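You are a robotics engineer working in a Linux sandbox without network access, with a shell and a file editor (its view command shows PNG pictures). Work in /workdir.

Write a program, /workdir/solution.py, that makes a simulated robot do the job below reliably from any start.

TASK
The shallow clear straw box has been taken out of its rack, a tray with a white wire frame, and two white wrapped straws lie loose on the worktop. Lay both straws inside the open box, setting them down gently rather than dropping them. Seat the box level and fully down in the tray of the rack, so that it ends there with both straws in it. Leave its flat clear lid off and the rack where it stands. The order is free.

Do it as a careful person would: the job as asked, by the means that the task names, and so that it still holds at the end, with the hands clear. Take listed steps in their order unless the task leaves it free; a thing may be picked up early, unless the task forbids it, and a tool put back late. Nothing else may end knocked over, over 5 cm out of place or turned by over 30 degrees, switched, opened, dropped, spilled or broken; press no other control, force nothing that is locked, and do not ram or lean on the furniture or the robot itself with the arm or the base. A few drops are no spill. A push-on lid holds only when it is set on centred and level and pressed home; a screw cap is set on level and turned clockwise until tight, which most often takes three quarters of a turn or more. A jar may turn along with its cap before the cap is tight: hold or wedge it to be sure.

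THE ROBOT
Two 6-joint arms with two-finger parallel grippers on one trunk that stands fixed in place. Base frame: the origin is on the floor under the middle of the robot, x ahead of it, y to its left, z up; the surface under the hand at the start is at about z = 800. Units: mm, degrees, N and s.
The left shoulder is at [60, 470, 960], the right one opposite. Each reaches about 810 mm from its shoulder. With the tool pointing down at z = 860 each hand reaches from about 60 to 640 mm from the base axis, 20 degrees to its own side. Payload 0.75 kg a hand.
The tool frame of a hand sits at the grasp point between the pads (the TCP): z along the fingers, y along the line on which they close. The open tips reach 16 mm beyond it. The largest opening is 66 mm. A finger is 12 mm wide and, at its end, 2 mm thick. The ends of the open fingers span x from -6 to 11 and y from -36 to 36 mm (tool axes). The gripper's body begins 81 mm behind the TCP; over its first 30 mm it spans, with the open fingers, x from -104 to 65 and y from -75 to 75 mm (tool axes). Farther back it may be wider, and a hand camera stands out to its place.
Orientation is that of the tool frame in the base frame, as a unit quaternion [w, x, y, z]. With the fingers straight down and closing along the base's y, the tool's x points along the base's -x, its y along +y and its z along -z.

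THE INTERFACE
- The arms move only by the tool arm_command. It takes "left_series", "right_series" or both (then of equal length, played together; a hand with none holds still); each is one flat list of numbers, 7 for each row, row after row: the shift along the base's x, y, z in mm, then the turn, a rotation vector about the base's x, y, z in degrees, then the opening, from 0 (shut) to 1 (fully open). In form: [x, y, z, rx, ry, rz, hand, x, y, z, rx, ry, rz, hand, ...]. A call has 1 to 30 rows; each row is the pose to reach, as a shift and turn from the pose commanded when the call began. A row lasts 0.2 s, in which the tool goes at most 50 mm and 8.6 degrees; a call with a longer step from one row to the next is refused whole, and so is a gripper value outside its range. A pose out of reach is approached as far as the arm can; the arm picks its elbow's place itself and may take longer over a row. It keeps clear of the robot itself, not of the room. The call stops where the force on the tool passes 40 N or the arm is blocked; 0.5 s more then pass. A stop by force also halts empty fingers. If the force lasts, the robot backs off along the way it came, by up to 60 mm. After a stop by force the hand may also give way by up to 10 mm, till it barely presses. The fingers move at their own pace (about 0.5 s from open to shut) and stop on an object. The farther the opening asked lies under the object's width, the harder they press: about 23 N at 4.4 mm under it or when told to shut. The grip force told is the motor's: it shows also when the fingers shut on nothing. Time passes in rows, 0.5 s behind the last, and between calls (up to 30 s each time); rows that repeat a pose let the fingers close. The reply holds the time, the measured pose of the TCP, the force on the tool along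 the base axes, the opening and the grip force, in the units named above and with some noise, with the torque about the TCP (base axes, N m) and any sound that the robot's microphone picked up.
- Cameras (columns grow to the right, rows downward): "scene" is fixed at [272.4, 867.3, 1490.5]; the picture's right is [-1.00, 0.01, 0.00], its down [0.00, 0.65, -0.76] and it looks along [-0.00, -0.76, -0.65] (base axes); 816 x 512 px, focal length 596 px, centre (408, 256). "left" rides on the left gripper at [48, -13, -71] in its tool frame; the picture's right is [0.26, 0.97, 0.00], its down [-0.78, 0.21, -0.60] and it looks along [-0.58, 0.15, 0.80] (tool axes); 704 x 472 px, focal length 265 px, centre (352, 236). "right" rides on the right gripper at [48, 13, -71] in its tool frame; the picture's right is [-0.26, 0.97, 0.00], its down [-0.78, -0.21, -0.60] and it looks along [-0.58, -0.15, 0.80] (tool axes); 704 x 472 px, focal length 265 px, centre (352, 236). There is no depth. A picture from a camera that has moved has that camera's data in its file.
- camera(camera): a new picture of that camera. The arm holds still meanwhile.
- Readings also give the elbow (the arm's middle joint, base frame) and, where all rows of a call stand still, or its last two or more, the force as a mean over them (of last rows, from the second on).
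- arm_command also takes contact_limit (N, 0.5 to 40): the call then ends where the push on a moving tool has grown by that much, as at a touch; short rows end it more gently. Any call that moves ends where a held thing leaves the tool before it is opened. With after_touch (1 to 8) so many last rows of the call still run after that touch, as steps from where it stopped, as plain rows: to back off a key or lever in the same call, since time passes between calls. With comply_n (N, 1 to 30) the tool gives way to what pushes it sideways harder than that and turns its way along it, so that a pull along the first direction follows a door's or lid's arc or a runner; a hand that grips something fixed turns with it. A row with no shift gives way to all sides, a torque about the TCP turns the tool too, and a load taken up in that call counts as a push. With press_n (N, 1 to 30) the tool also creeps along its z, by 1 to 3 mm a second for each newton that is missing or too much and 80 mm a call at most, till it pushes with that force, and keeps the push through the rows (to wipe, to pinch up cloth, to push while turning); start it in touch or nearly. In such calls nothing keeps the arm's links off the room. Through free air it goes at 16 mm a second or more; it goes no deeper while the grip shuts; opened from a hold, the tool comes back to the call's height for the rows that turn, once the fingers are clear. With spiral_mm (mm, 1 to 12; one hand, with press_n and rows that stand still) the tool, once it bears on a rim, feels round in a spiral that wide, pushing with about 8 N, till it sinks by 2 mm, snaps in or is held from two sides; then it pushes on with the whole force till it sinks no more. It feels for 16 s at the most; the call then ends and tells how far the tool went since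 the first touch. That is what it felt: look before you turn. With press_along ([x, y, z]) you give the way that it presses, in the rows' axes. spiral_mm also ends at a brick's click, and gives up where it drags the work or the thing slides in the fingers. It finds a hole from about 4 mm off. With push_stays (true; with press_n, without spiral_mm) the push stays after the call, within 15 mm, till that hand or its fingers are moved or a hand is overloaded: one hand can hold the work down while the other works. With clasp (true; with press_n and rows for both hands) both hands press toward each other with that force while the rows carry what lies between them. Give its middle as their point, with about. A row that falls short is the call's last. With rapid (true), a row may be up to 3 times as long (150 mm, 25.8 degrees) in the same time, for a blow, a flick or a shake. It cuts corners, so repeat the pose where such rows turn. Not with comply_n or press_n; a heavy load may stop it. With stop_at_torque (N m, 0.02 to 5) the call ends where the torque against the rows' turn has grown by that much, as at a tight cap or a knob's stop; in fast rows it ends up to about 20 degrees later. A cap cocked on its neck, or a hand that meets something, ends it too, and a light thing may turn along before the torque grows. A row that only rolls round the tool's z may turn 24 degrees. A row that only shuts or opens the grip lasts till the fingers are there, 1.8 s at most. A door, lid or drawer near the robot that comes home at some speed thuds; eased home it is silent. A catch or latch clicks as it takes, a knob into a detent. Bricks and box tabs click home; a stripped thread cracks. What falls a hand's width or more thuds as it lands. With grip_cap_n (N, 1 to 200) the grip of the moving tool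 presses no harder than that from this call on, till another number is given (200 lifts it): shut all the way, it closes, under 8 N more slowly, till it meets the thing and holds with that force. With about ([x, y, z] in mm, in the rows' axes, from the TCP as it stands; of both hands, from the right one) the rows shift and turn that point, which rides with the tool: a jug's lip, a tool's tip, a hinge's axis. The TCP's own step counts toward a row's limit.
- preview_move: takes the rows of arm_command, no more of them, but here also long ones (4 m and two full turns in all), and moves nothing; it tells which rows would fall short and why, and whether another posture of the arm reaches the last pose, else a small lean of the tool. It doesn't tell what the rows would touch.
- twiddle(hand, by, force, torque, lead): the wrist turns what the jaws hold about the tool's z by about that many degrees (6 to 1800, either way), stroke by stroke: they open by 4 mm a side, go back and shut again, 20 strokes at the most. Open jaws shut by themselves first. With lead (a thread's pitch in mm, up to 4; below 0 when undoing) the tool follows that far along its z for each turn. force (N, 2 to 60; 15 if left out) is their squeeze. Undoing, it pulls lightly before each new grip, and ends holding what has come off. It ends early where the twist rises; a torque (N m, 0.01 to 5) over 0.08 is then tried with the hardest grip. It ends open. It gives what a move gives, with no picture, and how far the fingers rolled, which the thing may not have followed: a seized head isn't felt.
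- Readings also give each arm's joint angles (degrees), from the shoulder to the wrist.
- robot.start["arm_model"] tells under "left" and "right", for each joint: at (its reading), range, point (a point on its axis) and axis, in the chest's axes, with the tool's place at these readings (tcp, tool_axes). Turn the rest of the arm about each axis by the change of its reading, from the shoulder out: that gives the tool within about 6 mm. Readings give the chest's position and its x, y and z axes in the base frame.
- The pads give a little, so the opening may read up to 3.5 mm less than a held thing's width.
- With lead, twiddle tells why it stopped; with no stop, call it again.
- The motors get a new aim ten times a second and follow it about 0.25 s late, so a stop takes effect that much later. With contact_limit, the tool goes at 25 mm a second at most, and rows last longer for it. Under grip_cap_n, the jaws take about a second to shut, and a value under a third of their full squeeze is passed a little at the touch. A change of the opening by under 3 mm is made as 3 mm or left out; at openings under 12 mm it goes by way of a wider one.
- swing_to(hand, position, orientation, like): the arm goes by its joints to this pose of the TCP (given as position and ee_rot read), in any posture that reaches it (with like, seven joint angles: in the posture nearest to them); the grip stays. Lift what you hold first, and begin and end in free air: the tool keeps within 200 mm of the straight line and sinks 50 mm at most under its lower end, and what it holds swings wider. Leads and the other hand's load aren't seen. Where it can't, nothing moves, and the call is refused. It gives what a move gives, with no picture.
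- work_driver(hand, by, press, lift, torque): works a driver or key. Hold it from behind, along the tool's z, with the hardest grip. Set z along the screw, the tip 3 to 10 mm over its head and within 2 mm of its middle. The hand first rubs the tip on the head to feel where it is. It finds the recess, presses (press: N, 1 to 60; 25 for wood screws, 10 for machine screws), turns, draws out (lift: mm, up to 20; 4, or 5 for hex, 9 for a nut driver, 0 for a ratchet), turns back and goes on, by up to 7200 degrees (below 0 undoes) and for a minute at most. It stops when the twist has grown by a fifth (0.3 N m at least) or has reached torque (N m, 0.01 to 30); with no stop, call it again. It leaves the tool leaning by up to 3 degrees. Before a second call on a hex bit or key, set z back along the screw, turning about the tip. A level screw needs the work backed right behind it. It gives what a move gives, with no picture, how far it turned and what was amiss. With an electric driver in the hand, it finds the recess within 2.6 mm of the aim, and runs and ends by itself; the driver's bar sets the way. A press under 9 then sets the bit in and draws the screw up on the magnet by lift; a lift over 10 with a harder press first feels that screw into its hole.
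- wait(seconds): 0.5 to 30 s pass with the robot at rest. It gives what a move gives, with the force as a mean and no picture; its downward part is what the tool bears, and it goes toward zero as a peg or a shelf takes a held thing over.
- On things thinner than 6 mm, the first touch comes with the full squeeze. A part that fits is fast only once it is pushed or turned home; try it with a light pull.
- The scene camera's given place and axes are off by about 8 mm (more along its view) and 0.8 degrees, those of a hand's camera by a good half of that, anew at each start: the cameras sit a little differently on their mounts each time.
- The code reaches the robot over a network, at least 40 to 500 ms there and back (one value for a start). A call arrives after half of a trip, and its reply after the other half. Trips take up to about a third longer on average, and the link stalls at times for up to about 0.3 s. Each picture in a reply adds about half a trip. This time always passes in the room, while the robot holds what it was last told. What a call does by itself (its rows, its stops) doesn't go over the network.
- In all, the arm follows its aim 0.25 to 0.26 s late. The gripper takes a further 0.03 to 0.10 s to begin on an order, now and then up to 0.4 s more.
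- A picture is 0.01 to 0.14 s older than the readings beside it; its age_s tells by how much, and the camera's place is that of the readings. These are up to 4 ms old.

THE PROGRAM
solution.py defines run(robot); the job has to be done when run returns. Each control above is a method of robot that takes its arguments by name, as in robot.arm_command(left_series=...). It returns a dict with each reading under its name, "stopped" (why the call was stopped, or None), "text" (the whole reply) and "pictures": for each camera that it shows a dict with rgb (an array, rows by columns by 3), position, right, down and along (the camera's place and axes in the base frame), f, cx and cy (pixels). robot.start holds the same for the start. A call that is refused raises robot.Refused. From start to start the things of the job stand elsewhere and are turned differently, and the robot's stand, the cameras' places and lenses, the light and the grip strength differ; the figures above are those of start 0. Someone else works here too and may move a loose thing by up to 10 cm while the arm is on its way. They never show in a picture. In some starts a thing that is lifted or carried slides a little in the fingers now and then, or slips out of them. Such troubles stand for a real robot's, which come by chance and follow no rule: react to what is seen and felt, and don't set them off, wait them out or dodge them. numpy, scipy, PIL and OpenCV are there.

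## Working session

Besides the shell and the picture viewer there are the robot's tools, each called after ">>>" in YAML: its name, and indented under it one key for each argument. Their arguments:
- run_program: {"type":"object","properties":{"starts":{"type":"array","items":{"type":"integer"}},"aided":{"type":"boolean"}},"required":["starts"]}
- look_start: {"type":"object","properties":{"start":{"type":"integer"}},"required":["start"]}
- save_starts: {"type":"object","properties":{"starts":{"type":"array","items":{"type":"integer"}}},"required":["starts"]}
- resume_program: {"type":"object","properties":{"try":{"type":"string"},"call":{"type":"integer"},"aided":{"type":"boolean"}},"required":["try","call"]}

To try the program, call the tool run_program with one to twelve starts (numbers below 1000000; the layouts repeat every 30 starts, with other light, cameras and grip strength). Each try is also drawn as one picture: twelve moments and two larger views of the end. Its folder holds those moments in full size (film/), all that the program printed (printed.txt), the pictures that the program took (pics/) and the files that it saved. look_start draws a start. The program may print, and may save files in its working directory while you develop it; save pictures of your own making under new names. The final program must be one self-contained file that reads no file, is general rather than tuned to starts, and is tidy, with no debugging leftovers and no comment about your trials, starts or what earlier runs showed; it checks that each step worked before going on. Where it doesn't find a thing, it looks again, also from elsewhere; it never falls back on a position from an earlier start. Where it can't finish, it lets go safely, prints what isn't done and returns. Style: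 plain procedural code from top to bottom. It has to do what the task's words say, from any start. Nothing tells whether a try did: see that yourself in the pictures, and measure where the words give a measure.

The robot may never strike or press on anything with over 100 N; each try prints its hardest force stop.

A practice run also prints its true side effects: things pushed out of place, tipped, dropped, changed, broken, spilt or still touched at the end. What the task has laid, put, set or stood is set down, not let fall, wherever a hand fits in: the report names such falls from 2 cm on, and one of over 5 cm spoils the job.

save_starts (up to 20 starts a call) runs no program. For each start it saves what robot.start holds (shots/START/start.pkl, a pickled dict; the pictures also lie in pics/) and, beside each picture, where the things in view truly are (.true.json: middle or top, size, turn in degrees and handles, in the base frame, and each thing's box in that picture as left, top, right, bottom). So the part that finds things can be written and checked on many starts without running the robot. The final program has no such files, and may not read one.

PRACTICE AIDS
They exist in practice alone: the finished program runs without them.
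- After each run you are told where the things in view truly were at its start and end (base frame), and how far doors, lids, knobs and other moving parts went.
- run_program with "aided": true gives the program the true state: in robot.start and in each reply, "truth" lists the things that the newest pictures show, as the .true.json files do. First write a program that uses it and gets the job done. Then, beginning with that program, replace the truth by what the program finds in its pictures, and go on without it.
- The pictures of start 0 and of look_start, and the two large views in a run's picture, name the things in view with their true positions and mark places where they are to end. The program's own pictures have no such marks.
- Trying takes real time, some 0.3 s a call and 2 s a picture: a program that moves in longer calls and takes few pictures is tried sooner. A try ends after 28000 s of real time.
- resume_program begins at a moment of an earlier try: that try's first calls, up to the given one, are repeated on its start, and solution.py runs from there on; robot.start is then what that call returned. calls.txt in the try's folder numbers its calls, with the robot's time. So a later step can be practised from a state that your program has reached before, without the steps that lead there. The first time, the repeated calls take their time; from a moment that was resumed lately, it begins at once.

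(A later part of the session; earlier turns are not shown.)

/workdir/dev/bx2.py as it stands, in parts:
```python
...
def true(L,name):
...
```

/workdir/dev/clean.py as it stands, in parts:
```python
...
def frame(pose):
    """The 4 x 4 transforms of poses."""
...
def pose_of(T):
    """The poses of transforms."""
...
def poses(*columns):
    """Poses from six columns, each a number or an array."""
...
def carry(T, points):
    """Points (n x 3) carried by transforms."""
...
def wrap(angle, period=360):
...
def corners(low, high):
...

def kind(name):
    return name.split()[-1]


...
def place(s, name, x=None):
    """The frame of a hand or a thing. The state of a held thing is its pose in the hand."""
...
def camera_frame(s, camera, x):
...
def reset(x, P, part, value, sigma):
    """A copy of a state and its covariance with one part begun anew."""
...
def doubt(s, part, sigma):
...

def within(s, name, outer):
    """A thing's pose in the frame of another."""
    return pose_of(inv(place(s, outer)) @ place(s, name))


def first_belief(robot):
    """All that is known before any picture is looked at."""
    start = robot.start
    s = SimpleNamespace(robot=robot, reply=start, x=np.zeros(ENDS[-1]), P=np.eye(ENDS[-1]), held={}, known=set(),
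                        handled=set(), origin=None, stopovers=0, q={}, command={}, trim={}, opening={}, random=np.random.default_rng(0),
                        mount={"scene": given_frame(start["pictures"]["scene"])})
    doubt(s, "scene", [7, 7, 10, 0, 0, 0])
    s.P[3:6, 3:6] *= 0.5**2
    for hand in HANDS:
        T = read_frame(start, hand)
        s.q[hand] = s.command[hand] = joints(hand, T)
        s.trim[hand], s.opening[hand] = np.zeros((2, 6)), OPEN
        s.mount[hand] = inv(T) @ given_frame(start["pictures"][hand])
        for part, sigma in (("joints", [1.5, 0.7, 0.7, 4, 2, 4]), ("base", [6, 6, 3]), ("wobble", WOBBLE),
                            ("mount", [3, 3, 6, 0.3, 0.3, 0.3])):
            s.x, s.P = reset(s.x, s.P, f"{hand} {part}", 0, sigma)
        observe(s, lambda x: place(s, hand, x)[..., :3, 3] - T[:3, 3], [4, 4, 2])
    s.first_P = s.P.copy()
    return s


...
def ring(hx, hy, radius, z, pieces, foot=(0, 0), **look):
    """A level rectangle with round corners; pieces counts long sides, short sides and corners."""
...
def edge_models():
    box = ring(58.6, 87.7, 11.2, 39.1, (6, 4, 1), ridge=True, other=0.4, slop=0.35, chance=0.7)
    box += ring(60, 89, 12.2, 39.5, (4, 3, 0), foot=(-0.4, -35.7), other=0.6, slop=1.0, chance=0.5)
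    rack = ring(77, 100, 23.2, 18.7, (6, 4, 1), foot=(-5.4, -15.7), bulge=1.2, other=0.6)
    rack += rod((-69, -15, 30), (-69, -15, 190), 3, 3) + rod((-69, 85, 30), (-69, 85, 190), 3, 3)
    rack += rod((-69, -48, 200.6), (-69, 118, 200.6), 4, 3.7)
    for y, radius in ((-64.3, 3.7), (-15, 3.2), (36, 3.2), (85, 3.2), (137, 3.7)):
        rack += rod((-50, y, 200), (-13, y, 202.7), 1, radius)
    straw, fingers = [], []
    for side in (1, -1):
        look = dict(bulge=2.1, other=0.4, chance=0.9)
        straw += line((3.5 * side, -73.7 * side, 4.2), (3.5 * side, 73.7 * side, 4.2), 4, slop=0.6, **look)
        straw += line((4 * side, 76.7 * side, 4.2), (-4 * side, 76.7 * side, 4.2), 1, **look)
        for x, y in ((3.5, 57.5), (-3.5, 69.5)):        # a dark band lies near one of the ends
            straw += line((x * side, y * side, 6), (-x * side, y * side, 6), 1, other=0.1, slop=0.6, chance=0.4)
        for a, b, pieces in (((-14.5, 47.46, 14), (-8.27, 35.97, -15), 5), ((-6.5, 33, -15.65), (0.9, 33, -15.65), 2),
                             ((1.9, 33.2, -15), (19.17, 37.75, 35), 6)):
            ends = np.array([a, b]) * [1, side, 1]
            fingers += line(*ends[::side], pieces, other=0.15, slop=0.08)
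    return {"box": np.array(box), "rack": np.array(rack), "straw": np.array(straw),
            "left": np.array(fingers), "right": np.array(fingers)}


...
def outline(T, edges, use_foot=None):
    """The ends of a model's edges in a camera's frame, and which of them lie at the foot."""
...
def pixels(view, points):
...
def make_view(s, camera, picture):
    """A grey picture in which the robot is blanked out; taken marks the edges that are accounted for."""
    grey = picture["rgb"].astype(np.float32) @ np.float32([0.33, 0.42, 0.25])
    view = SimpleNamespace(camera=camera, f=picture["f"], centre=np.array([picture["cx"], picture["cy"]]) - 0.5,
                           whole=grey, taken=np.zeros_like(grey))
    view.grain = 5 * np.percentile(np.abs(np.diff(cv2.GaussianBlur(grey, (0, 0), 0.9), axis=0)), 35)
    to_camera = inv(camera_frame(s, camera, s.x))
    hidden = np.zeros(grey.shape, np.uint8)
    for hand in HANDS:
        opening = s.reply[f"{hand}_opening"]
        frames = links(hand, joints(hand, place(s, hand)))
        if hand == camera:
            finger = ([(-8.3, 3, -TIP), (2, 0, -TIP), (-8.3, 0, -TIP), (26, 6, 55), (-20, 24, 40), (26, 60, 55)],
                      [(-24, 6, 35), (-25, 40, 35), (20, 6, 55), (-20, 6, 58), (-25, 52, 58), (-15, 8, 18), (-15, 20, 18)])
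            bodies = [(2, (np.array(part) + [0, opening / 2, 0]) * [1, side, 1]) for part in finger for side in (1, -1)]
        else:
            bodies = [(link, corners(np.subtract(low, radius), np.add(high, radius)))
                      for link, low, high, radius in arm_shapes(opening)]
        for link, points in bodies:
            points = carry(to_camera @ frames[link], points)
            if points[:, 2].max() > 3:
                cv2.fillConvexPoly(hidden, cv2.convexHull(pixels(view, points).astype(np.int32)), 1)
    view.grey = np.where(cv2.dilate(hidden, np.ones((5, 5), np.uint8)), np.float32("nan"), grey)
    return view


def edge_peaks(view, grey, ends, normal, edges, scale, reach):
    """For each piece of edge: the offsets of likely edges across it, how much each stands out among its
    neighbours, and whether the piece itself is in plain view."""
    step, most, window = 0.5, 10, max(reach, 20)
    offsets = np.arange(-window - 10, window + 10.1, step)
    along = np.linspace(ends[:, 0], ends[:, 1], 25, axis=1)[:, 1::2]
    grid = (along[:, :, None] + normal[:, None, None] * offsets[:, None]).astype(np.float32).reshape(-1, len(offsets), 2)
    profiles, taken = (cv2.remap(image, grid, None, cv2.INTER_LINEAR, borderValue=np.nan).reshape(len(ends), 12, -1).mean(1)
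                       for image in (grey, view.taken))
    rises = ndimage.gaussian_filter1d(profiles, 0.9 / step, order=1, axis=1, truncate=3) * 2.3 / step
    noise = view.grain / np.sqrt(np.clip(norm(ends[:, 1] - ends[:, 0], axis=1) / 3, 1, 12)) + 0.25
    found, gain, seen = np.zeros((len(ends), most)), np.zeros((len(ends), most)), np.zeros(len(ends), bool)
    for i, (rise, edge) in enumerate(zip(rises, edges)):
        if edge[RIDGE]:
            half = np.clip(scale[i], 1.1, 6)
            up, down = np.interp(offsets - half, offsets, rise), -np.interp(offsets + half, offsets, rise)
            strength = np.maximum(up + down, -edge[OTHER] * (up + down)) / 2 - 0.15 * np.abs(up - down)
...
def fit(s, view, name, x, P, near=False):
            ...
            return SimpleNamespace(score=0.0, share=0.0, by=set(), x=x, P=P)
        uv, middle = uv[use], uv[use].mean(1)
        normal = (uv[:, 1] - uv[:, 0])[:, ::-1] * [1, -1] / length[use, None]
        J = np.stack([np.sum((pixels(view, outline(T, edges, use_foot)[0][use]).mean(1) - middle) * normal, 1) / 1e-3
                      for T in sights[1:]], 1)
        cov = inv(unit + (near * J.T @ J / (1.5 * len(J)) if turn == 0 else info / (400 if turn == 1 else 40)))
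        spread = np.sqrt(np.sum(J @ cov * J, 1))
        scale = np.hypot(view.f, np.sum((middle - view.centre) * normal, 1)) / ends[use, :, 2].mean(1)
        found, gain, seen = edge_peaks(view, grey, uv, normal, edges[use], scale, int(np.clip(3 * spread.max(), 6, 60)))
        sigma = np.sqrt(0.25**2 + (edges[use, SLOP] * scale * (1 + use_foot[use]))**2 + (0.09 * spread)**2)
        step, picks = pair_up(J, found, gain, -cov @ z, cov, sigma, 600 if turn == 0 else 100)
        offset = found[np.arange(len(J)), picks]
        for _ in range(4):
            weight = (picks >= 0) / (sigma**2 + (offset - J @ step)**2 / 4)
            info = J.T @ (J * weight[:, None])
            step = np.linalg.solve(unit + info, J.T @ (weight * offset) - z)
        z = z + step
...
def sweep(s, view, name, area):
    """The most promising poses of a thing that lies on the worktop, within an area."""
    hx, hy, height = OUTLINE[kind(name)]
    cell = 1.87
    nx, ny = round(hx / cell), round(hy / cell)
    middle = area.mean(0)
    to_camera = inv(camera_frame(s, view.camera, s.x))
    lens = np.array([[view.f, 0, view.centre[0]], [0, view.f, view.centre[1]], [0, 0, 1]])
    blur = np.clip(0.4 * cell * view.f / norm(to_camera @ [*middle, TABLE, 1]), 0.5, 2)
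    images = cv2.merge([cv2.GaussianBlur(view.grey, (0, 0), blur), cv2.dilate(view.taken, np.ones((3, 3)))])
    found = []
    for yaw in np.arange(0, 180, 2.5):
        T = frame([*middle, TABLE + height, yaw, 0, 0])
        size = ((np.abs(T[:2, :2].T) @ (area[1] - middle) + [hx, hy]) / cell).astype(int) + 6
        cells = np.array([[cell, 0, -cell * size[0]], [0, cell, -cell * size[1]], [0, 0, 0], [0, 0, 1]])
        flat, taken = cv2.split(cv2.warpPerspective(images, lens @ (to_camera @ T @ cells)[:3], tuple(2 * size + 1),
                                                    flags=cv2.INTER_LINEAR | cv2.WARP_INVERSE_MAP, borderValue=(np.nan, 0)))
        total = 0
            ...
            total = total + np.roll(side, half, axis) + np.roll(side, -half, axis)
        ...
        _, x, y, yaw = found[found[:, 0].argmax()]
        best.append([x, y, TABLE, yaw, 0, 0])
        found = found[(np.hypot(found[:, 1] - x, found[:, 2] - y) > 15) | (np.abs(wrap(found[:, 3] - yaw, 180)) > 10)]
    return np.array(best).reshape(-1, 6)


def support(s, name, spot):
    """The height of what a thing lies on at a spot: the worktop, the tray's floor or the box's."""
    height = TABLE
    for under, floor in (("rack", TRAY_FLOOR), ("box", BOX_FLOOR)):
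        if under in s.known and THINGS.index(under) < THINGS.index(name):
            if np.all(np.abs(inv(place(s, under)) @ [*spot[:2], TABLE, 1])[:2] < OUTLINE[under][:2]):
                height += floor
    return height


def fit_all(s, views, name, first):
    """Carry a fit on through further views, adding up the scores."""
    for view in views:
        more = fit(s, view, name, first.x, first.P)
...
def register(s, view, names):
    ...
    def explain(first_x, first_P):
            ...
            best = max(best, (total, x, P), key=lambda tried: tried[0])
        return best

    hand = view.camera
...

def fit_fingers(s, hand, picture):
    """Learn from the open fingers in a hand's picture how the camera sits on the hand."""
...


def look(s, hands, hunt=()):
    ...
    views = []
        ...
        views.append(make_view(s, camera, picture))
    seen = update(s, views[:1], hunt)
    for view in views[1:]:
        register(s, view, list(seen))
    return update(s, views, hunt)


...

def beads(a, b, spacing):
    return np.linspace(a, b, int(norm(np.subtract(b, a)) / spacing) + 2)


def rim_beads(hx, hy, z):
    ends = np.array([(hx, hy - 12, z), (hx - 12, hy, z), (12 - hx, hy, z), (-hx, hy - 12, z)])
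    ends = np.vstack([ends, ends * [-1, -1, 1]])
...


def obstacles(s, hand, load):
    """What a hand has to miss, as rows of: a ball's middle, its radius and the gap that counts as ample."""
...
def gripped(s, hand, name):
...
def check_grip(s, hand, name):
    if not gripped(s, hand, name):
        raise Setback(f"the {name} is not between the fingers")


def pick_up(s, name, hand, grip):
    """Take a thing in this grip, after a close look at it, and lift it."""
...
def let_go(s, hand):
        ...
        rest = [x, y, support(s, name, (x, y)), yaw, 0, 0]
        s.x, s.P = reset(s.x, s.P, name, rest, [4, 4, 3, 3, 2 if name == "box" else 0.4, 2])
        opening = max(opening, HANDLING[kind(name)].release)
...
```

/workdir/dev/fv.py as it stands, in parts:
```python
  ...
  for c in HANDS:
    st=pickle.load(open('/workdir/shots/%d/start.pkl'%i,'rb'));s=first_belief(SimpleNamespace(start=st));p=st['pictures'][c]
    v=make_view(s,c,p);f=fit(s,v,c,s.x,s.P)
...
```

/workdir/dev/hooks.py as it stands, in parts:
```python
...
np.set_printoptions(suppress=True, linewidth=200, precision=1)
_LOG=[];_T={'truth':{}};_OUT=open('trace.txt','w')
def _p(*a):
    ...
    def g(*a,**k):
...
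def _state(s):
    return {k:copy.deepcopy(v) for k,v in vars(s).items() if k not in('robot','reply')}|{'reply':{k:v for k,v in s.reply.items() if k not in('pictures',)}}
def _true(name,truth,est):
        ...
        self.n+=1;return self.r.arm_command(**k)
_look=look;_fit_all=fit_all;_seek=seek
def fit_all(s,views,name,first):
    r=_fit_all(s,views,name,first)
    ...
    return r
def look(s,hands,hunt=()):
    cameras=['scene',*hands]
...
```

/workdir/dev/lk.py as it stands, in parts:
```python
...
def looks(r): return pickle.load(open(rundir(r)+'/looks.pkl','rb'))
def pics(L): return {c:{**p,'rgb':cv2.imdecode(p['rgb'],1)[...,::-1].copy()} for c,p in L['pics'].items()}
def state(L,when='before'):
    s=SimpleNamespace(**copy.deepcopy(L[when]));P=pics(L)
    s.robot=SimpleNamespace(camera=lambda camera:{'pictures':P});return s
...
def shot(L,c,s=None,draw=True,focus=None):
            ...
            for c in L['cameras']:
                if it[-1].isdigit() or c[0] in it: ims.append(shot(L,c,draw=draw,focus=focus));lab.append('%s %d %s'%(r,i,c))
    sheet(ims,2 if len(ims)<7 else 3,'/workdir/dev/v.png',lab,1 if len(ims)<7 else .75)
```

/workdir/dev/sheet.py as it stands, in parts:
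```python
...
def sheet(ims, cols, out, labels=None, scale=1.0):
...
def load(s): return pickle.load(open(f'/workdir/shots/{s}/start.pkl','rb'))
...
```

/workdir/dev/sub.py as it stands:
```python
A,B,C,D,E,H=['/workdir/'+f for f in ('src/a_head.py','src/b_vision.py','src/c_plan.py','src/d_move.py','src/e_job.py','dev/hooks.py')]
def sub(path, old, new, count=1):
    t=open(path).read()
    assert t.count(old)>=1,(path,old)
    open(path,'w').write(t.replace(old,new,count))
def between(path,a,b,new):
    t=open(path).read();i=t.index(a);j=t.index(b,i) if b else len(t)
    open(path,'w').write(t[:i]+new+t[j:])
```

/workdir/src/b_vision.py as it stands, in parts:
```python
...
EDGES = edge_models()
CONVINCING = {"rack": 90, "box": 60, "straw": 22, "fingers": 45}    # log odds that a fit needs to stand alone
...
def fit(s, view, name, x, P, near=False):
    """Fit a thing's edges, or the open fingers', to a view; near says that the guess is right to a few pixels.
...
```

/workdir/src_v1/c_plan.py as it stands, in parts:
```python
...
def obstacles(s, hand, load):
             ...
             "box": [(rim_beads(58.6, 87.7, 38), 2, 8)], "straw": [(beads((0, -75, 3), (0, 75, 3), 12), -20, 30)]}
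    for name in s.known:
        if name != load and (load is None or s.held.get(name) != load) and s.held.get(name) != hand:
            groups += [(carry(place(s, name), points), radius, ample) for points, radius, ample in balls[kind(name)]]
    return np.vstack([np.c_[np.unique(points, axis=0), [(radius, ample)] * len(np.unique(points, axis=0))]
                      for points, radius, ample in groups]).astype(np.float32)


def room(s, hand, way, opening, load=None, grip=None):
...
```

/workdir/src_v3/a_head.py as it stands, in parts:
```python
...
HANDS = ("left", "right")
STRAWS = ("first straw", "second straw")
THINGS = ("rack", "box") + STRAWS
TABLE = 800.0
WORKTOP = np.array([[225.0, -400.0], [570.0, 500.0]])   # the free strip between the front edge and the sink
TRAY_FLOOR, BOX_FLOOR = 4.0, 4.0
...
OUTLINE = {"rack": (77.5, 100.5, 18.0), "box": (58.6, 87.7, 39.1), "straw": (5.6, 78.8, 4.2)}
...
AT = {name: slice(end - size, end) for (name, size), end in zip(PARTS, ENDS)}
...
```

View /workdir/dev/v.png

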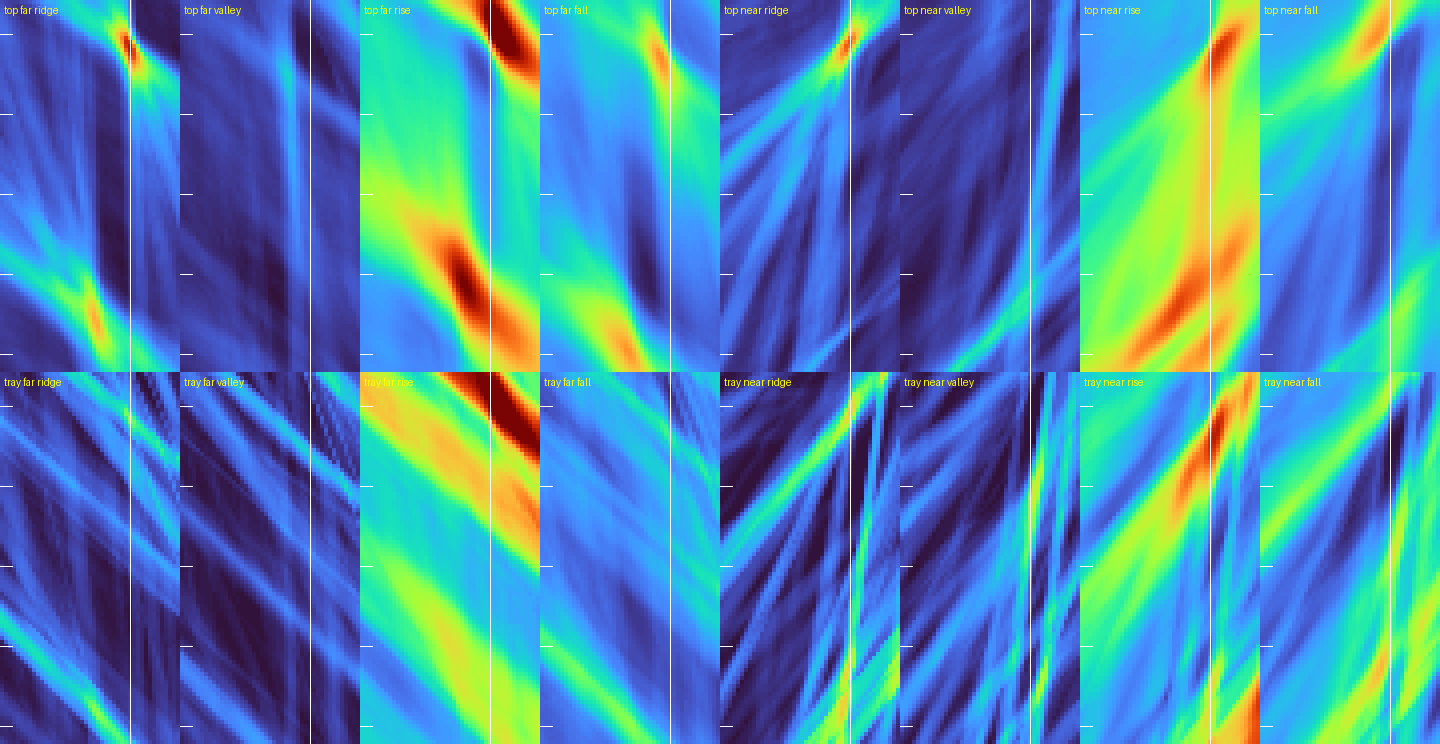

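```bash
cd /workdir && cp -r src src_v4 && cat > /tmp/e1.py <<'EOF'
import sys; sys.path.insert(0,'/workdir/dev')
from sub import *
sub(B,'''other=0.6, slop=1.0, chance=0.5)
''','''other=0.6, slop=1.0, chance=0.5)
    box += ring(54.2, 83.3, 12, 4.0, (4, 3, 0), ridge=True, other=0.2, slop=0.7, chance=0.35)
''')
between(B,'def fit_all(','def fit_fingers(','''def rests(s, name, T):
    """Whether a thing at the frame T is borne on all sides and cuts into nothing."""
    half = np.array(OUTLINE[kind(name)][:2])
    feet = carry(T, corners([*(3.5 - half), 0], [*(half - 3.5), 0]))
    points = [[[*foot[:2], support(s, name, foot)] for foot in feet]]
    for under in s.known.intersection(THINGS[:THINGS.index(name)] + STRAWS * (name in STRAWS)) - {name}:
        points.append(carry(place(s, under), rim_beads(*OUTLINE[kind(under)])))
    local = carry(inv(T), np.vstack(points))
    beyond = np.max(np.abs(local[:, :2]) - half, 1)
    bearing = local[(beyond < 6) & (local[:, 2] > -5), :2]
    return not np.any(local[beyond < -2, 2] > 7) and np.all(np.any(bearing < 0, 0) & np.any(bearing > 0, 0))


def fit_all(s, pairs, first):
    """Carry a fit on through pairs of a view and a thing, adding up the scores."""
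    for view, name in pairs:
        more = fit(s, view, name, first.x, first.P)
        first = SimpleNamespace(score=first.score + more.score, share=max(first.share, more.share), by=first.by | more.by,
                                x=more.x, P=more.P)
    return first


def pairs_for(s, views, name):
    """Each view with a thing, and with what lies in it."""
    return [(view, part) for view in views for part in THINGS if part == name or part in s.known and s.held.get(part) == name]


def track(s, views, name):
    """Fit a thing near where it is believed to be. Each pair in turn leads the way, and the best outcome counts."""
    pairs, nothing = pairs_for(s, views, name), SimpleNamespace(score=0.0, share=0.0, by=set(), x=s.x, P=s.P)
    return max((fit_all(s, pairs[k:] + pairs[:k], nothing) for k in range(len(pairs))), key=lambda f: f.score)


def seek(s, views, name):
    """Fits of a thing at its most promising poses: around its last place if that is known, else anywhere.
    A thing that has been handled may also lean on a rim."""
    area, last = WORKTOP, pose_of(place(s, name))
    if name in s.known:
        area = np.clip(last[:2] + [[-130], [130]], *WORKTOP)
    to_holder = inv(place(s, s.held[name])) if name in s.held else np.eye(4)
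    lies = [(0, [30, 30, 0.5, 20, 0.4, 0.4], 0)]
    if name in s.handled:
        lies.append((8, [30, 30, 8, 20, 5, 5], 20) if name == "box" else (20, [30, 30, 15, 20, 1, 10], 10))
    likenesses = {"rack": poses(0, 0, 0, [0, 180], 0, 0), "box": np.zeros((1, 6)), "straw": poses(0, [0, -19, 19], 0, 0, 0, 0)}
    fits = []
    for view in views:
        tried = []
        for x, y, yaw in sweep(s, view, name, area):
            for rise, sigma, handicap in lies:
                guess = frame([x, y, support(s, name, (x, y)) + rise, last[3] + wrap(yaw - last[3], 180), 0, 0])
                for pose in pose_of(to_holder @ guess @ frame(likenesses[kind(name)])):
                    tried.append(fit(s, view, name, *reset(s.x, s.P, name, pose, sigma), near=True))
                    tried[-1].score -= handicap
        others = [pair for pair in pairs_for(s, views, name) if not (pair[0] is view and pair[1] == name)]
        fits += [fit_all(s, others, f) for f in sorted(tried, key=lambda f: -f.score)[:4] if f.by]
    return [f for f in fits if rests(s, name, place(s, name, f.x))]


def register(s, view, names):
    """Fit a hand's picture to things that the scene camera has just seen, beginning with each in turn.
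    The belief about the arm is begun anew if that explains the picture much better."""
    def explain(first_x, first_P):
        best = 20, first_x, first_P
        for k in range(len(names)):
            total, x, P = 0, first_x, first_P
            for name in names[k:] + names[:k]:
                f = fit(s, view, name, x, P)
                if not f.by and total == 0:
                    break
                total, x, P = total + max(f.score, 0), f.x, f.P
            best = max(best, (total, x, P), key=lambda tried: tried[0])
        return best

    hand = view.camera
    x, P = reset(s.x, s.P, hand, 0, np.zeros_like(s.x[AT[hand]]))
    P[AT[hand], AT[hand]] = s.first_P[AT[hand], AT[hand]]
    kept, anew = explain(s.x, s.P), explain(x, P)
    _, s.x, s.P = anew if anew[0] > 1.3 * kept[0] + 25 else kept


def update(s, views, names, hunt, thorough):
    """Fit these things to the views, and seek those in hunt afresh; if thorough, also those that are in view
    but don't fit. Gives the cameras that saw each thing."""
    seen, scores = {}, {}
    s.amiss = set()
    for name in [name for name in names if name in s.known]:
        f, enough = track(s, views, name), CONVINCING[kind(name)]
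        scores[name] = f.score
        if f.by and f.score > enough * min(f.share, 0.5):
            s.x, s.P, seen[name] = f.x, f.P, f.by
        if f.share > 0.6 and f.score < enough:
            s.amiss.add(name)
    for name in names:
        if (name in hunt or thorough and name in s.amiss) and not carried(s, name):
            f = max(seek(s, views, name), key=lambda f: f.score, default=None)
            if f and f.score > max(CONVINCING[kind(name)], scores.get(name, 0) + 8):
                s.x, s.P, seen[name] = f.x, f.P, f.by
                s.known.add(name)
        if name in seen:
            s.amiss.discard(name)
    return seen


''')
sub(B,'''    seen = update(s, views[:1], hunt)
    for view in views[1:]:
        register(s, view, list(seen))
    return update(s, views, hunt)
''','''    for name in s.known:
        doubt(s, name, [0.4, 0.4, 0, 0.2, 0, 0])
    seen = update(s, views[:1], [name for name in THINGS if not carried(s, name)], set(hunt) - s.known, False)
    for view in views[1:]:
        register(s, view, list(seen))
    return update(s, views, THINGS, hunt, True)
''')
between(B,'def support(','def rests(','''def support(s, name, spot):
    """The height of what a thing lies on at a spot: the worktop, the tray's floor or the box's."""
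    height = TABLE
    for under, floor in (("rack", TRAY_FLOOR), ("box", BOX_FLOOR)):
        if under in s.known and THINGS.index(under) < THINGS.index(name):
            T = place(s, under)
            x, y = (inv(T) @ [*spot[:2], T[2, 3], 1])[:2]
            if np.all(np.abs([x, y]) < OUTLINE[under][:2]):
                height = T[2] @ [x, y, floor, 1]
    return height


''')
sub(B,'''    """A grey picture in which the robot is blanked out; taken marks the edges that are accounted for."""''','''    """A grey picture in which the robot is blanked out."""''')
sub(B,'''np.array([picture["cx"], picture["cy"]]) - 0.5,
                           whole=grey, taken=np.zeros_like(grey))''','''np.array([picture["cx"], picture["cy"]]) - 0.5, whole=grey)''')
sub(B,'''def edge_peaks(view, grey, ends, normal, edges, scale, reach):''','''def taken_by_others(s, view, name, x):
    """A mask of what the other things account for in a view: their edges, and the whole of a straw."""
    taken = np.zeros_like(view.grey)
    if name in HANDS or name in STRAWS and s.held.get(name) in HANDS:
        return taken
    to_camera = inv(camera_frame(s, view.camera, x))
    for other in s.known - s.amiss - {name}:
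        T, edges = to_camera @ place(s, other, x), EDGES[kind(other)]
        ends = np.vstack([outline(T, edges)[0], outline(T, edges, np.zeros(len(edges), bool))[0]])
        ends = np.round(pixels(view, ends[ends[..., 2].min(1) > 15])).astype(np.int32)
        cv2.polylines(taken, list(ends), False, 1, 3)
        if other in STRAWS and len(ends):
            cv2.fillConvexPoly(taken, cv2.convexHull(ends.reshape(-1, 2)), 1)
    return taken


def edge_peaks(view, grey, taken, ends, normal, edges, scale, reach):''')
sub(B,"for image in (grey, view.taken))","for image in (grey, taken))")
sub(B,'''        found, gain, seen = edge_peaks(view, grey, uv,''','''        if turn < 2:
            taken = taken_by_others(s, view, name, x + basis @ z)
        found, gain, seen = edge_peaks(view, grey, taken, uv,''')
sub(B,"cv2.dilate(view.taken, np.ones((3, 3)))])","cv2.dilate(taken_by_others(s, view, name, s.x), np.ones((3, 3)))])")
sub(B,'''"""The most promising poses of a thing that lies on the worktop, within an area."""''','''"""The most promising places (x, y, yaw) of a thing that lies on the worktop, within an area."""''')
sub(B,"best.append([x, y, TABLE, yaw, 0, 0])","best.append((x, y, yaw))")
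sub(B,"    return np.array(best).reshape(-1, 6)\n","    return best\n")
sub(A,'''def within(s, name, outer):''','''def carried(s, name):
    """Whether a thing is in a hand, or lies in a thing that is."""
    return name in HANDS or name in s.held and carried(s, s.held[name])


def within(s, name, outer):''')
sub(A,"handled=set(), origin","amiss=set(), handled=set(), origin")
# beads move to the geometry part
t=open(C).read();i=t.index('def beads(');j=t.index('def obstacles(');blk=t[i:j];open(C,'w').write(t[:i]+t[j:])
sub(A,'def kind(name):',blk.replace('''    ends = np.array([(hx, hy - 12, z), (hx - 12, hy, z), (12 - hx, hy, z), (-hx, hy - 12, z)])''','''    cut = min(12, hx)
    ends = np.array([(hx, hy - cut, z), (hx - cut, hy, z), (cut - hx, hy, z), (-hx, hy - cut, z)])''')+'def kind(name):')
sub(E,"[4, 4, 3, 3, 2 if name == \"box\" else 0.4, 2])","[3, 3, 0.5, 2, 0.4, 0.4])")
sub(E,'''        if not gripped(s, hand, name):
            s.known.discard(name)
''','''        if not gripped(s, hand, name):
            s.known.discard(name)
        for straw in [straw for straw in STRAWS if s.held.get(straw) == name]:
            doubt(s, straw, np.array([1, 1, 0, 0.7, 0, 0]) * (1 if name in s.known else 8))
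''')
between(H,'_look=look;','def look(','''_look=look;_track=track;_seek=seek
def track(s,views,name):
    r=_track(s,views,name);_T.setdefault('fits',{}).setdefault(name,[]).append('t%d/%.1f'%(r.score,r.share));return r
def seek(s,views,name):
    r=_seek(s,views,name);b=sorted(r,key=lambda f:-f.score);out=[]
    for f in b:
        if all(norm(place(s,name,f.x)[:3,3]-place(s,name,g.x)[:3,3])>4 or abs(wrap(f.x[AT[name]][3]-g.x[AT[name]][3]))>5 for g in out): out.append(f)
    _T.setdefault('fits',{}).setdefault(name,[]).append('['+' '.join('%d'%f.score for f in out[:3])+']');return r
''')
EOF
python /tmp/e1.py && sed -i 's/    s=SimpleNamespace(\*\*copy.deepcopy(L\[when\]));/    s=SimpleNamespace(**{"amiss":set(),**copy.deepcopy(L[when])});/' dev/lk.py && cat > dev/rp.py <<'EOF'
"""replay looks offline: rp.py [-t] RUN i j ...   (-t: make a let-go thing's prior tight)"""
import sys; sys.path.insert(0,'/workdir/dev')
import lk; from lk import *
import os; os.chdir('/tmp')
G=vars(lk); exec(open('/workdir/dev/hooks.py').read().replace("open('trace.txt','w')","sys.stdout"),G)
A=[a for a in sys.argv[1:] if a[0]!='-']
r=A[0];LL=looks(r);ims=[];lab=[]
for i in map(int,A[1:]):
    L=LL[i];s=state(L);P=pics(L)
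    if '-t' in sys.argv:
        for n in s.known:
            if n not in s.held and s.P[AT[n],AT[n]][2,2]>8: s.x,s.P=reset(s.x,s.P,n,s.x[AT[n]],[3,3,.5,2,.4,.4])
    s.robot=G['_Robot'](SimpleNamespace(start=None,Refused=None,camera=lambda camera:{'pictures':P,'truth':L['truth']}))
    G['look'](s,[c for c in L['cameras'] if c!='scene'],L['hunt'])
    f=next((a[2:] for a in sys.argv if a.startswith('-f')),0)
    if f!=0:
        for c in L['cameras']: ims.append(shot(L,c,s,focus={'1':STRAWS[0],'2':STRAWS[1]}.get(f,f or None)));lab.append('%s %d %s'%(r,i,c))
if ims: sheet(ims,2 if len(ims)<7 else 3,'/workdir/dev/v.png',lab,1 if len(ims)<7 else .75)
EOF
export OMP_NUM_THREADS=1 OPENBLAS_NUM_THREADS=1; (python dev/rp.py -t 30s2 13 16 > /tmp/o1 2>&1; python dev/rp.py -t 30s0 19 >> /tmp/o1 2>&1 ) & (python dev/rp.py -t 30s7 13 16 > /tmp/o2 2>&1;  python dev/rp.py -t 30s22 15 32 >> /tmp/o2 2>&1); wait; cat /tmp/o1 /tmp/o2 | cut -c1-170
```

```text
#3 LOOK 0 ['scene', 'right', 'left'] hunt ['rack'] 5.2s
     rack   slr [ 339.8 -213.9  800.6 -172.5   -0.1   -0.1]  t115/0.6 | t207/0.6 [195 135] ERR [-1.2 -1.9  0.6 -0.5  0. ]
     box    sl- [ 336.1 -212.2  841.4    6.8   -0.5    0.8] right t220/0.9 ERR [-1.  -0.5  1.4 -1.2  1. ]
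     first  sl- [ 350.3 -210.   846.    26.2   -1.     0.8] box t70/0.9 ERR [-0.7 -1.   2.  -0.8  1. ]
     second sl- [ 321.8 -213.7  845.6   26.7   -1.1    0.6] box t71/0.9 ERR [-0.3 -0.7  1.6 -1.3  1. ]
#2 LOOK 1 ['scene', 'right'] hunt ['box'] 3.9s
     rack   s-r [ 339.3 -213.   800.6 -172.5   -0.1   -0.1]  t159/0.9 | t272/0.8 ERR [-1.7 -1.   0.6 -0.5  0. ]
     box    s-r [ 336.9 -215.4  803.8    7.7   -0.8   -0.1]  t109/0.9 | t275/1.0 [268] ERR [-1.4 -0.4 -0.2 -0.3  0. ]
     first  s-r [ 350.5 -213.4  808.4   26.7   -0.9   -0.3] box t40/0.9 | t86/1.0 ERR [-1.5 -0.5  0.4 -0.3  0. ]
     second s-r [ 322.2 -217.7  808.    27.4   -0.9   -0.8] box t46/0.9 | t95/1.0 ERR [-1.9 -0.7 -0.  -0.6  0. ]
#2 LOOK 0 ['scene', 'right'] hunt ['box'] 4.0s
     rack   s-r [443.8 -74.3 800.5 -99.8  -0.1  -0.2]  t94/0.5 | t160/0.5 ERR [0.8 0.7 0.5 0.2 0. ]
     box    s-r [442.5 -77.2 804.2 -99.1   0.7   0.1]  t108/0.8 | t218/1.0 [206 27 -21] ERR [ 0.4  1.5  0.2 -0.1  0. ]
     first  s-r [448.3 -60.4 810.1  59.5  -1.9   1.3] box t31/0.8 | t60/1.0 ERR [1.3 2.5 2.1 0.5 0. ]
     second s-r [ 444.   -91.3  808.5 -118.9    1.    -0.1] box t34/0.8 | t81/0.9 ERR [1.  0.7 0.5 0.1 0. ]
#3 LOOK 0 ['scene', 'left', 'right'] hunt ['rack', 'box', 'first straw', 'second straw'] 15.7s
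     rack   slr [ 354.1 -118.2  800.2   90.4   -0.2    0.6]  t200/1.0 | t360/1.0 [338 113 61] ERR [-6.8 -4.2  0.2 -0.6  0. ]
     box    slr [394.8  36.7 800.2  92.9  -0.2   0.4]  [89 44] | t276/1.0 [272 68 0] ERR [-9.1 -1.3  0.2 -0.1  0. ]
     first  slr [392.5  51.  806.4  73.   -1.    1.9] box t25/1.0 | t71/0.9 [64 57 51] ERR [-10.4  -2.    2.4  -1.    0. ]
     second sl- [393.6  24.6 804.9  74.9  -0.8   0.6] box t22/1.0 | t68/0.9 [70 62] ERR [-10.4  -2.5   0.9  -0.1   0. ]
#3 LOOK 1 ['scene', 'left', 'right'] hunt ['rack', 'box', 'first straw', 'second straw'] 14.8s
     rack   slr [ 354.6 -118.2  800.    90.5   -0.2    0.5]  t200/1.0 | t354/1.0 [332 109 74] ERR [-6.4 -4.2  0.  -0.5  0. ]
     box    slr [399.7  35.1 800.5  93.7   0.1   0.6]  [85 63] | t238/1.0 [222 197 76] ERR [-8.1 -0.9  0.5 -0.3  0. ]
     first  slr [399.5  45.9 804.   76.6  -0.1   0.1] box t24/1.0 | t43/1.0 [56 40 17] ERR [-6.5 -4.1 -0.  -0.4  0. ]
     second sl- [421.9  18.7 804.4  76.9  -0.4  -1.2] box t23/1.0 | t53/0.9 [58 58] ERR [14.8 -6.3  0.4  0.9  0. ]
#2 LOOK 0 ['scene', 'left'] hunt ['box'] 2.2s
     rack   s-- [ 314.4 -145.6  801.   -91.1   -0.5    0.1]  t110/0.8 | t112/0.8 ERR [3.4 1.4 1.  0.9 0. ]
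     box    sl- [449.1  42.9 799.1  77.7  -0.5  -0.1]  t13/0.2 | t93/0.6 [-1 -43] ERR [ 2.1  3.7 -0.9 -0.3  0. ]
     first  sl- [450.6  58.  803.6  97.8  -0.1   0. ] box t9/0.2 | t36/0.6 ERR [ 0.6  4.  -0.4 -0.2  0. ]
     second -l- [446.5  29.1 803.3  98.   -0.1   0.4] box t0/0.0 | t12/0.2 ERR [ 1.5  4.1 -0.7 -0.   0. ]
#2 LOOK 1 ['scene', 'right'] hunt ['box'] 3.4s
     rack   s-r [ 312.7 -144.5  801.9  -91.2   -0.4   -0.2]  t94/0.6 | t195/0.6 ERR [1.7 2.6 1.9 0.8 0. ]
     box    s-r [ 313.7 -147.9  802.5   90.     0.9   -0.3]  t85/0.7 | t226/1.0 [] ERR [ 2.6  6.4 -1.5  1.   0. ]
     first  s-r [ 312.  -134.1  806.8  110.1    1.1   -0.1] box t31/0.5 | t79/1.0 ERR [ 1.   4.9 -1.2  0.1  0. ]
     second s-r [ 313.4 -163.4  807.1  110.1    0.8   -0.1] box t39/0.8 | t96/1.0 ERR [ 1.4  4.7 -0.9  0.1  0. ]
```

```bash
cd /workdir && export OMP_NUM_THREADS=1 OPENBLAS_NUM_THREADS=1; python dev/rp.py -t -f2 30s7 16 >/dev/null; cat > /tmp/d1.py <<'EOF'
import sys; sys.path.insert(0,'/workdir/dev')
import lk; from lk import *
L=looks('30s22')[32];s=state(L);P=pics(L)
s.x,s.P=reset(s.x,s.P,'box',s.x[AT['box']],[3,3,.5,2,.4,.4])
look(s,['right'],[])
print(rests(s,'box',place(s,'box')),within(s,'box','rack'))
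views=[make_view(s,c,P[c]) for c in ('scene','right')]
for v in views: print(np.array(sweep(s,v,'box',np.array([[225,-280],[440,-20]]))))
old=lk.rests; lk.rests=lambda *a:True
for f in lk.seek(s,views,'box'): print('%.0f'%f.score,pose_of(place(s,'box',f.x)),old(s,'box',place(s,'box',f.x)))
EOF
python /tmp/d1.py
```

```text
True [   3.5    1.1    0.6 -178.8    0.5   -0.6]
[[ 300.2  -20.9  100. ]
 [ 424.5  -24.4   82.5]
 [ 405.9  -22.    82.5]
 [ 267.1 -273.4    0. ]
 [ 265.1  -20.    92.5]
 [ 439.9 -264.    10. ]]
[[ 266.   -44.1   87.5]
 [ 263.3  -32.2    0. ]
 [ 239.  -123.8    0. ]
 [ 263.3 -121.9    0. ]
 [ 239.  -189.3    0. ]
 [ 278.7  -32.6    2.5]]
-28 [267.6  -4.1 799.9   0.7  -0.   -0.2] False
-27 [ 267.6   -4.2  800.  -179.2   -0.1    0.2] False
-26 [ 271.1 -128.4  805.9   -0.4   -0.1    0.1] False
```

View /workdir/dev/v.png

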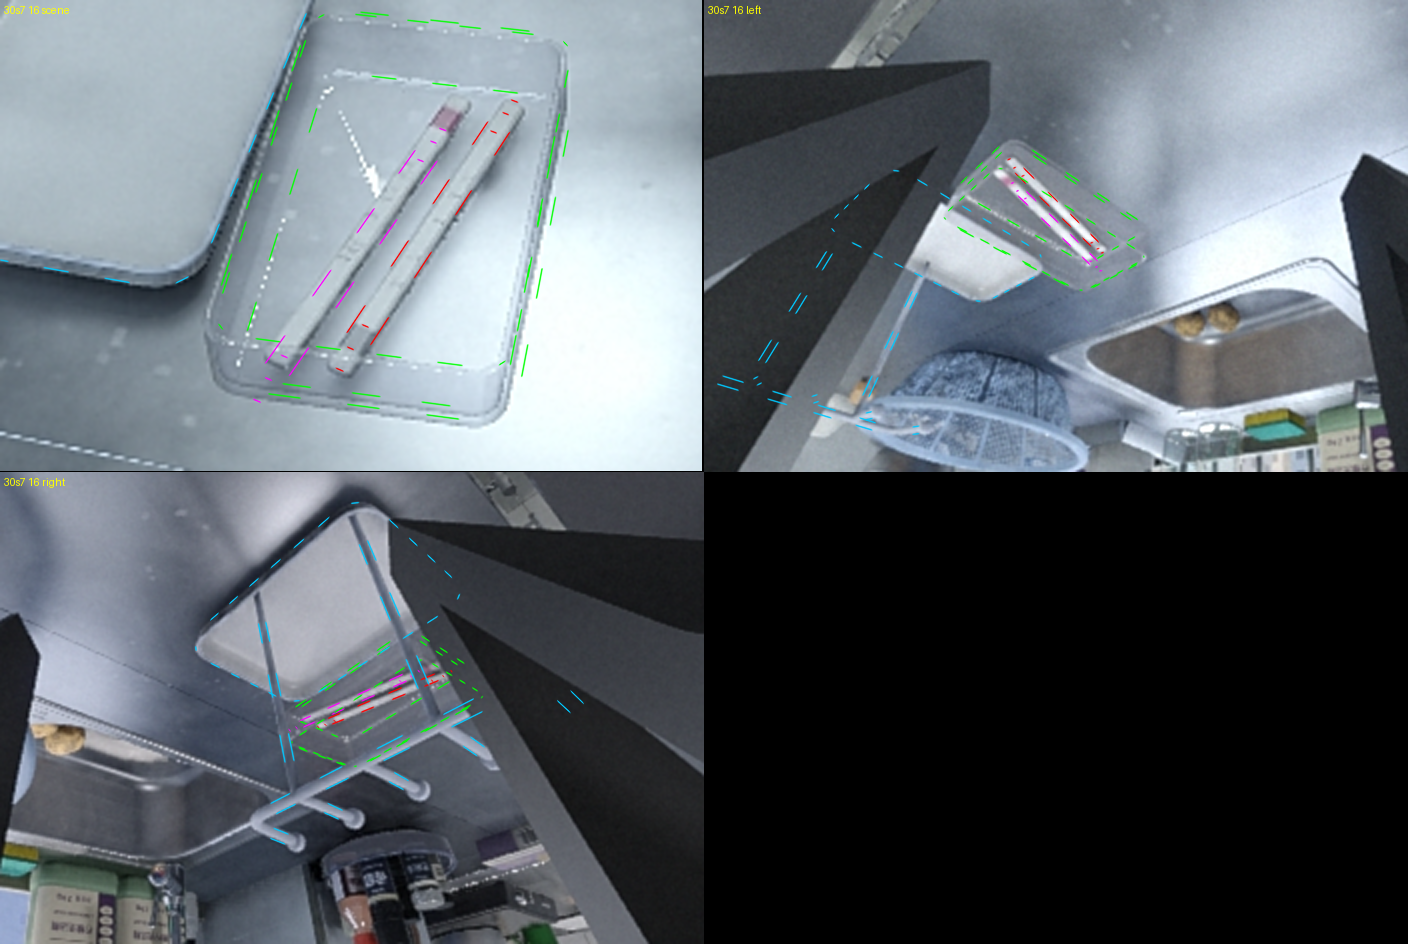

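```bash
cd /workdir && cat > /tmp/e2.py <<'EOF'
import sys; sys.path.insert(0,'/workdir/dev')
from sub import *
sub(B,'''        for x, y, yaw in sweep(s, view, name, area):
''','''        guesses = [(*place_, True) for place_ in sweep(s, view, name, area)] + [(*last[[0, 1, 3]], False)] * (name in s.handled)
        for x, y, yaw, near in guesses:
'''.replace('place_','spot'))
sub(B,"pose, sigma), near=True))","pose, sigma), near))")
EOF
python /tmp/e2.py; cat > dev/st3.py <<'EOF'
import sys; sys.path.insert(0,'/workdir/dev')
import lk,json; from lk import *
import os; os.chdir('/tmp')
G=vars(lk); exec(open('/workdir/dev/hooks.py').read().replace("open('trace.txt','w')","open('/dev/null','w')"),G)
for n in map(int,sys.argv[1:]):
    st=pickle.load(open('/workdir/shots/%d/start.pkl'%n,'rb'))
    truth=sum([(lambda j:j if isinstance(j,list) else j.get('things',[]))(json.load(open(f))) for f in glob.glob('/workdir/shots/%d/pics/*scene*.true.json'%n)],[])
    r=G['_Robot'](SimpleNamespace(start=st,Refused=None,camera=lambda camera:{'pictures':st['pictures'],'truth':truth}))
    s=first_belief(r)
    for h in HANDS: fit_fingers(s,h,st['pictures'][h])
    t=time.time();seen=G['look'](s,HANDS,THINGS);out=[]
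    for k in THINGS:
        e=G['_true'](k,truth,pose_of(place(s,k))) if k in s.known else None
        out.append('%s %s%s'%(k[0],''.join(G['_T']['fits'].get(k,[])),'' if k not in s.known else ' ?' if e is None else ' e%.0f/%.1f'%(norm(e[:3]),abs(e[3]))))
    print(n,'%.0fs'%(time.time()-t),' | '.join(out),flush=True)
EOF
export OMP_NUM_THREADS=1 OPENBLAS_NUM_THREADS=1; python dev/rp.py -t 30s22 32 | cut -c1-150; (python dev/st3.py $(seq 0 2 38) > /tmp/o1 2>&1 &  python dev/st3.py $(seq 1 2 39) > /tmp/o2 2>&1; wait); sort -n /tmp/o1 /tmp/o2 | sed -E 's/t[0-9-]+\/[0-9.]+//g' | cut -c1-200
```

```text
#2 LOOK 0 ['scene', 'right'] hunt ['box'] 3.8s
     rack   s-r [ 312.7 -144.5  801.9  -91.2   -0.4   -0.2]  t94/0.6 | t195/0.6 ERR [1.7 2.6 1.9 0.8 0. ]
     box    s-r [ 313.7 -147.9  802.5   90.     0.9   -0.3]  t85/0.7 | t226/1.0 [69] ERR [ 2.6  6.4 -1.5  1.   0. ]
     first  s-r [ 312.  -134.1  806.8  110.1    1.1   -0.1] box t31/0.5 | t79/1.0 ERR [ 1.   4.9 -1.2  0.1  0. ]
     second s-r [ 313.4 -163.4  807.1  110.1    0.8   -0.1] box t39/0.8 | t96/1.0 ERR [ 1.4  4.7 -0.9  0.1  0. ]
0 14s r [125 75]|[288 179 88] e2/1.0 | b [141 59 27]|[259 99 77] e4/0.1 | f [40]|[67] e3/0.3 | s [39]|[77] e4/0.0
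1 17s r [146 84]|[318 179 22] e2/0.3 | b [54 41 14]|[125 53 -17] e2/0.4 | f [28]|[74 61] e2/1.8 | s [24]|[63] e2/1.1
2 14s r [155 77 69]|[292 207 182] e3/0.4 | b [117 116 59]|[256 84 60] e2/0.3 | f [41]|[71] e1/0.2 | s [31]|[74 67] e2/0.6
3 14s r [110 51 50]|[238 103] e6/0.6 | b [105 49 45]|[222 63 21] e5/0.0 | f [38]|[86] e5/0.6 | s [37]|[90 86] e5/0.8
4 14s r [144 42]|[281 131 129] e3/0.4 | b [128 128]|[204 90 67] e4/0.4 | f [36]|[82] e4/1.3 | s [36]|[101 74] e4/0.0
5 15s r [145 70]|[326 154 38] e5/0.6 | b [119 64]|[329 120 118] e5/0.0 | f [41]|[96 58] e6/0.4 | s [39]|[115] e6/0.2
6 14s r [183 87]|[318 199] e4/0.4 | b [100 31 24]|[288 141 115] e4/0.3 | f [40]|[77 63] e5/0.0 | s [34]|[95] e4/0.3
7 16s r [136 68]|[229 148 126] e7/0.0 | b [71 63 30]|[164 67 36] e8/0.1 | f [39]|[85] e7/0.4 | s [14 14]|[78 1] e8/0.4
8 13s r [177 94]|[301 148 50] e7/0.5 | b [126]|[290] e5/0.0 | f [37]|[88] e5/0.3 | s [36]|[91 80] e5/0.8
9 14s r [115 75]|[282 188 118] e7/0.1 | b [149]|[233] e5/0.3 | f [40 40]|[68 58] e6/0.3 | s [41]|[83] e5/0.3
10 12s r [195 86 54]|[335 174] e6/0.5 | b [128 40 28]|[258 125 84] e6/0.2 | f [35]|[96] e5/0.3 | s [40]|[101] e5/0.1
11 22s r [28 28 26]|[216 145 124] e2/0.6 | b [45 28]|[105 35 18] e4/0.3 | f [21 16 14]|[35 31 23] e16/0.6 | s [21 16 14]|[32 32 32] e17/0.4
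12 13s r [204 96]|[406 243] e1/0.1 | b [102 54]|[281 132 73] e1/0.3 | f [37]|[91] e1/0.1 | s [25]|[85] e1/0.5
13 13s r [156 65 64]|[314 159 136] e5/0.2 | b [80 57 39]|[182 81 75] e4/0.8 | f [36]|[66 61] e2/0.3 | s [35]|[86] e4/0.7
14 13s r [135 58 43]|[268 132 86] e4/0.2 | b [93 42 36]|[215 117 95] e4/0.2 | f [41 39]|[88] e5/0.3 | s [39]|[65] e5/0.1
15 12s r [202 97 91]|[389] e5/0.4 | b [61 61 31]|[206 90 58] e5/1.3 | f [37]|[70] e8/0.9 | s [33]|[96 51] e6/1.1
16 13s r [148 57 52]|[306 177 13] e3/0.3 | b [97 64 33]|[306 92 91] e4/0.2 | f [38]|[123] e4/0.1 | s [36]|[114] e3/0.6
17 12s r [158 59]|[295 144] e3/0.2 | b [80 59 14]|[192 100] e3/0.2 | f [39 39]|[84] e3/0.1 | s [39]|[87] e2/0.7
18 12s r [136 69 65]|[248 163] e2/0.4 | b [101 100]|[238 142 138] e3/0.6 | f [38]|[83] e4/0.8 | s [32]|[88] e3/0.3
19 12s r [189 86]|[325 -9] e3/0.1 | b [63 29 26]|[200 131 95] e3/0.2 | f [38]|[74] e6/0.5 | s [36]|[98] e5/0.1
20 12s r [124 89]|[190 151 53] e2/0.6 | b [66 51 39]|[161 105 104] e3/0.4 | f [35]|[84] e4/0.1 | s [33]|[45] e4/0.4
21 13s r [90 73 73]|[234 182 168] e2/0.3 | b [122 33 22]|[258 113 24] e2/0.1 | f [39]|[86 67] e2/0.2 | s [38]|[96] e4/0.0
22 15s r [27 22 15]|[60 40 24] | b [132 48]|[246 74 -13] e3/0.3 | f [40]|[103] e4/0.4 | s [31]|[81] e4/0.2
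23 13s r [181 81]|[289 168 70] e2/0.3 | b [74 68 15]|[192 101 80] e2/0.2 | f [37]|[95] e3/0.1 | s [35]|[55 52] e2/0.4
24 13s r [128 59 42]|[250 170 -28] e1/0.2 | b [103]|[227 140 36] e1/0.1 | f [37]|[112 73] e1/0.3 | s [36]|[67 60 54] e1/0.5
25 14s r [84 82 67]|[210 155 79] e1/0.1 | b [141 52 49]|[236 35 -13] e2/0.3 | f [42 42]|[55 47] e3/0.3 | s [42]|[103] e2/0.2
26 11s r [159 71 44]|[266 156] e2/0.3 | b [110 49 49]|[204 64 0] e2/0.2 | f [40 38]|[62 59 45] e2/0.1 | s [38]|[50] e2/0.6
27 13s r [130 77]|[264 185 64] e3/0.2 | b [75 47 12]|[181 55 -11] e6/0.2 | f [40]|[103] e6/0.3 | s [40]|[76] e7/0.4
28 12s r [154 73 54]|[266 154 -28] e2/0.4 | b [163]|[308 167 35] e1/0.5 | f [41]|[107 75 52] e2/0.1 | s [38]|[98] e1/0.4
29 13s r [159 56]|[302 158 94] e1/0.7 | b [67 45]|[213 75 74] e3/2.0 | f [38]|[71] e7/0.9 | s [37]|[88] e8/1.7
30 14s r [184 85]|[347 175 76] e2/0.1 | b [125 39]|[236 97 72] e2/0.5 | f [38]|[68] e3/1.0 | s [16]|[43 37] e3/0.5
31 12s r [108 68 36]|[259 159] e4/0.7 | b [109 109 52]|[196 62 62] e3/0.1 | f [39 39]|[74 63] e3/1.3 | s [39]|[78] e2/1.3
32 16s r [154 84]|[273 190 122] e3/0.1 | b [122 122]|[202 65 55] e4/0.1 | f [20]|[62 46 19] e4/0.4 | s [20]|[45 30 23] e4/0.1
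33 13s r [125 63 63]|[309 168 47] e4/1.4 | b [87 41 32]|[203 58 43] e2/1.0 | f [39]|[96] e1/1.4 | s [37]|[120] e1/1.1
34 13s r [105 58 49]|[267 155 92] e4/0.0 | b [69 36 19]|[206 72 70] e4/0.6 | f [38]|[105 46] e4/0.1 | s [37]|[84] e4/0.7
35 12s r [98 75]|[200 139 46] e3/0.8 | b [68 48 33]|[217 81 3] e4/0.0 | f [39]|[78] e6/0.6 | s [25 25]|[79] e5/0.4
36 12s r [125 97 95]|[301 245 88] e2/0.8 | b [67 28 27]|[203 115 15] e4/0.4 | f [41 41]|[76 71] e6/0.5 | s [41]|[124 62] e4/0.9
37 12s r [130 79]|[335 226 89] e4/0.1 | b [85 46 26]|[213 103 60] e5/0.1 | f [40 40]|[94 70 24] e4/0.1 | s [38]|[93] e5/0.3
38 14s r [164 86]|[294 174 161] e7/0.1 | b [84 45 44]|[245 73 59] e6/0.0 | f [23 12]|[89 59 53] e6/0.3 | s [13 13]|[60 25] e6/0.3
39 13s r [151 75 50]|[353 207] e3/1.0 | b [90 82 23]|[190 99 81] e1/0.5 | f [40]|[120 100 68] e4/1.0 | s [31]|[130] e3/0.6
```

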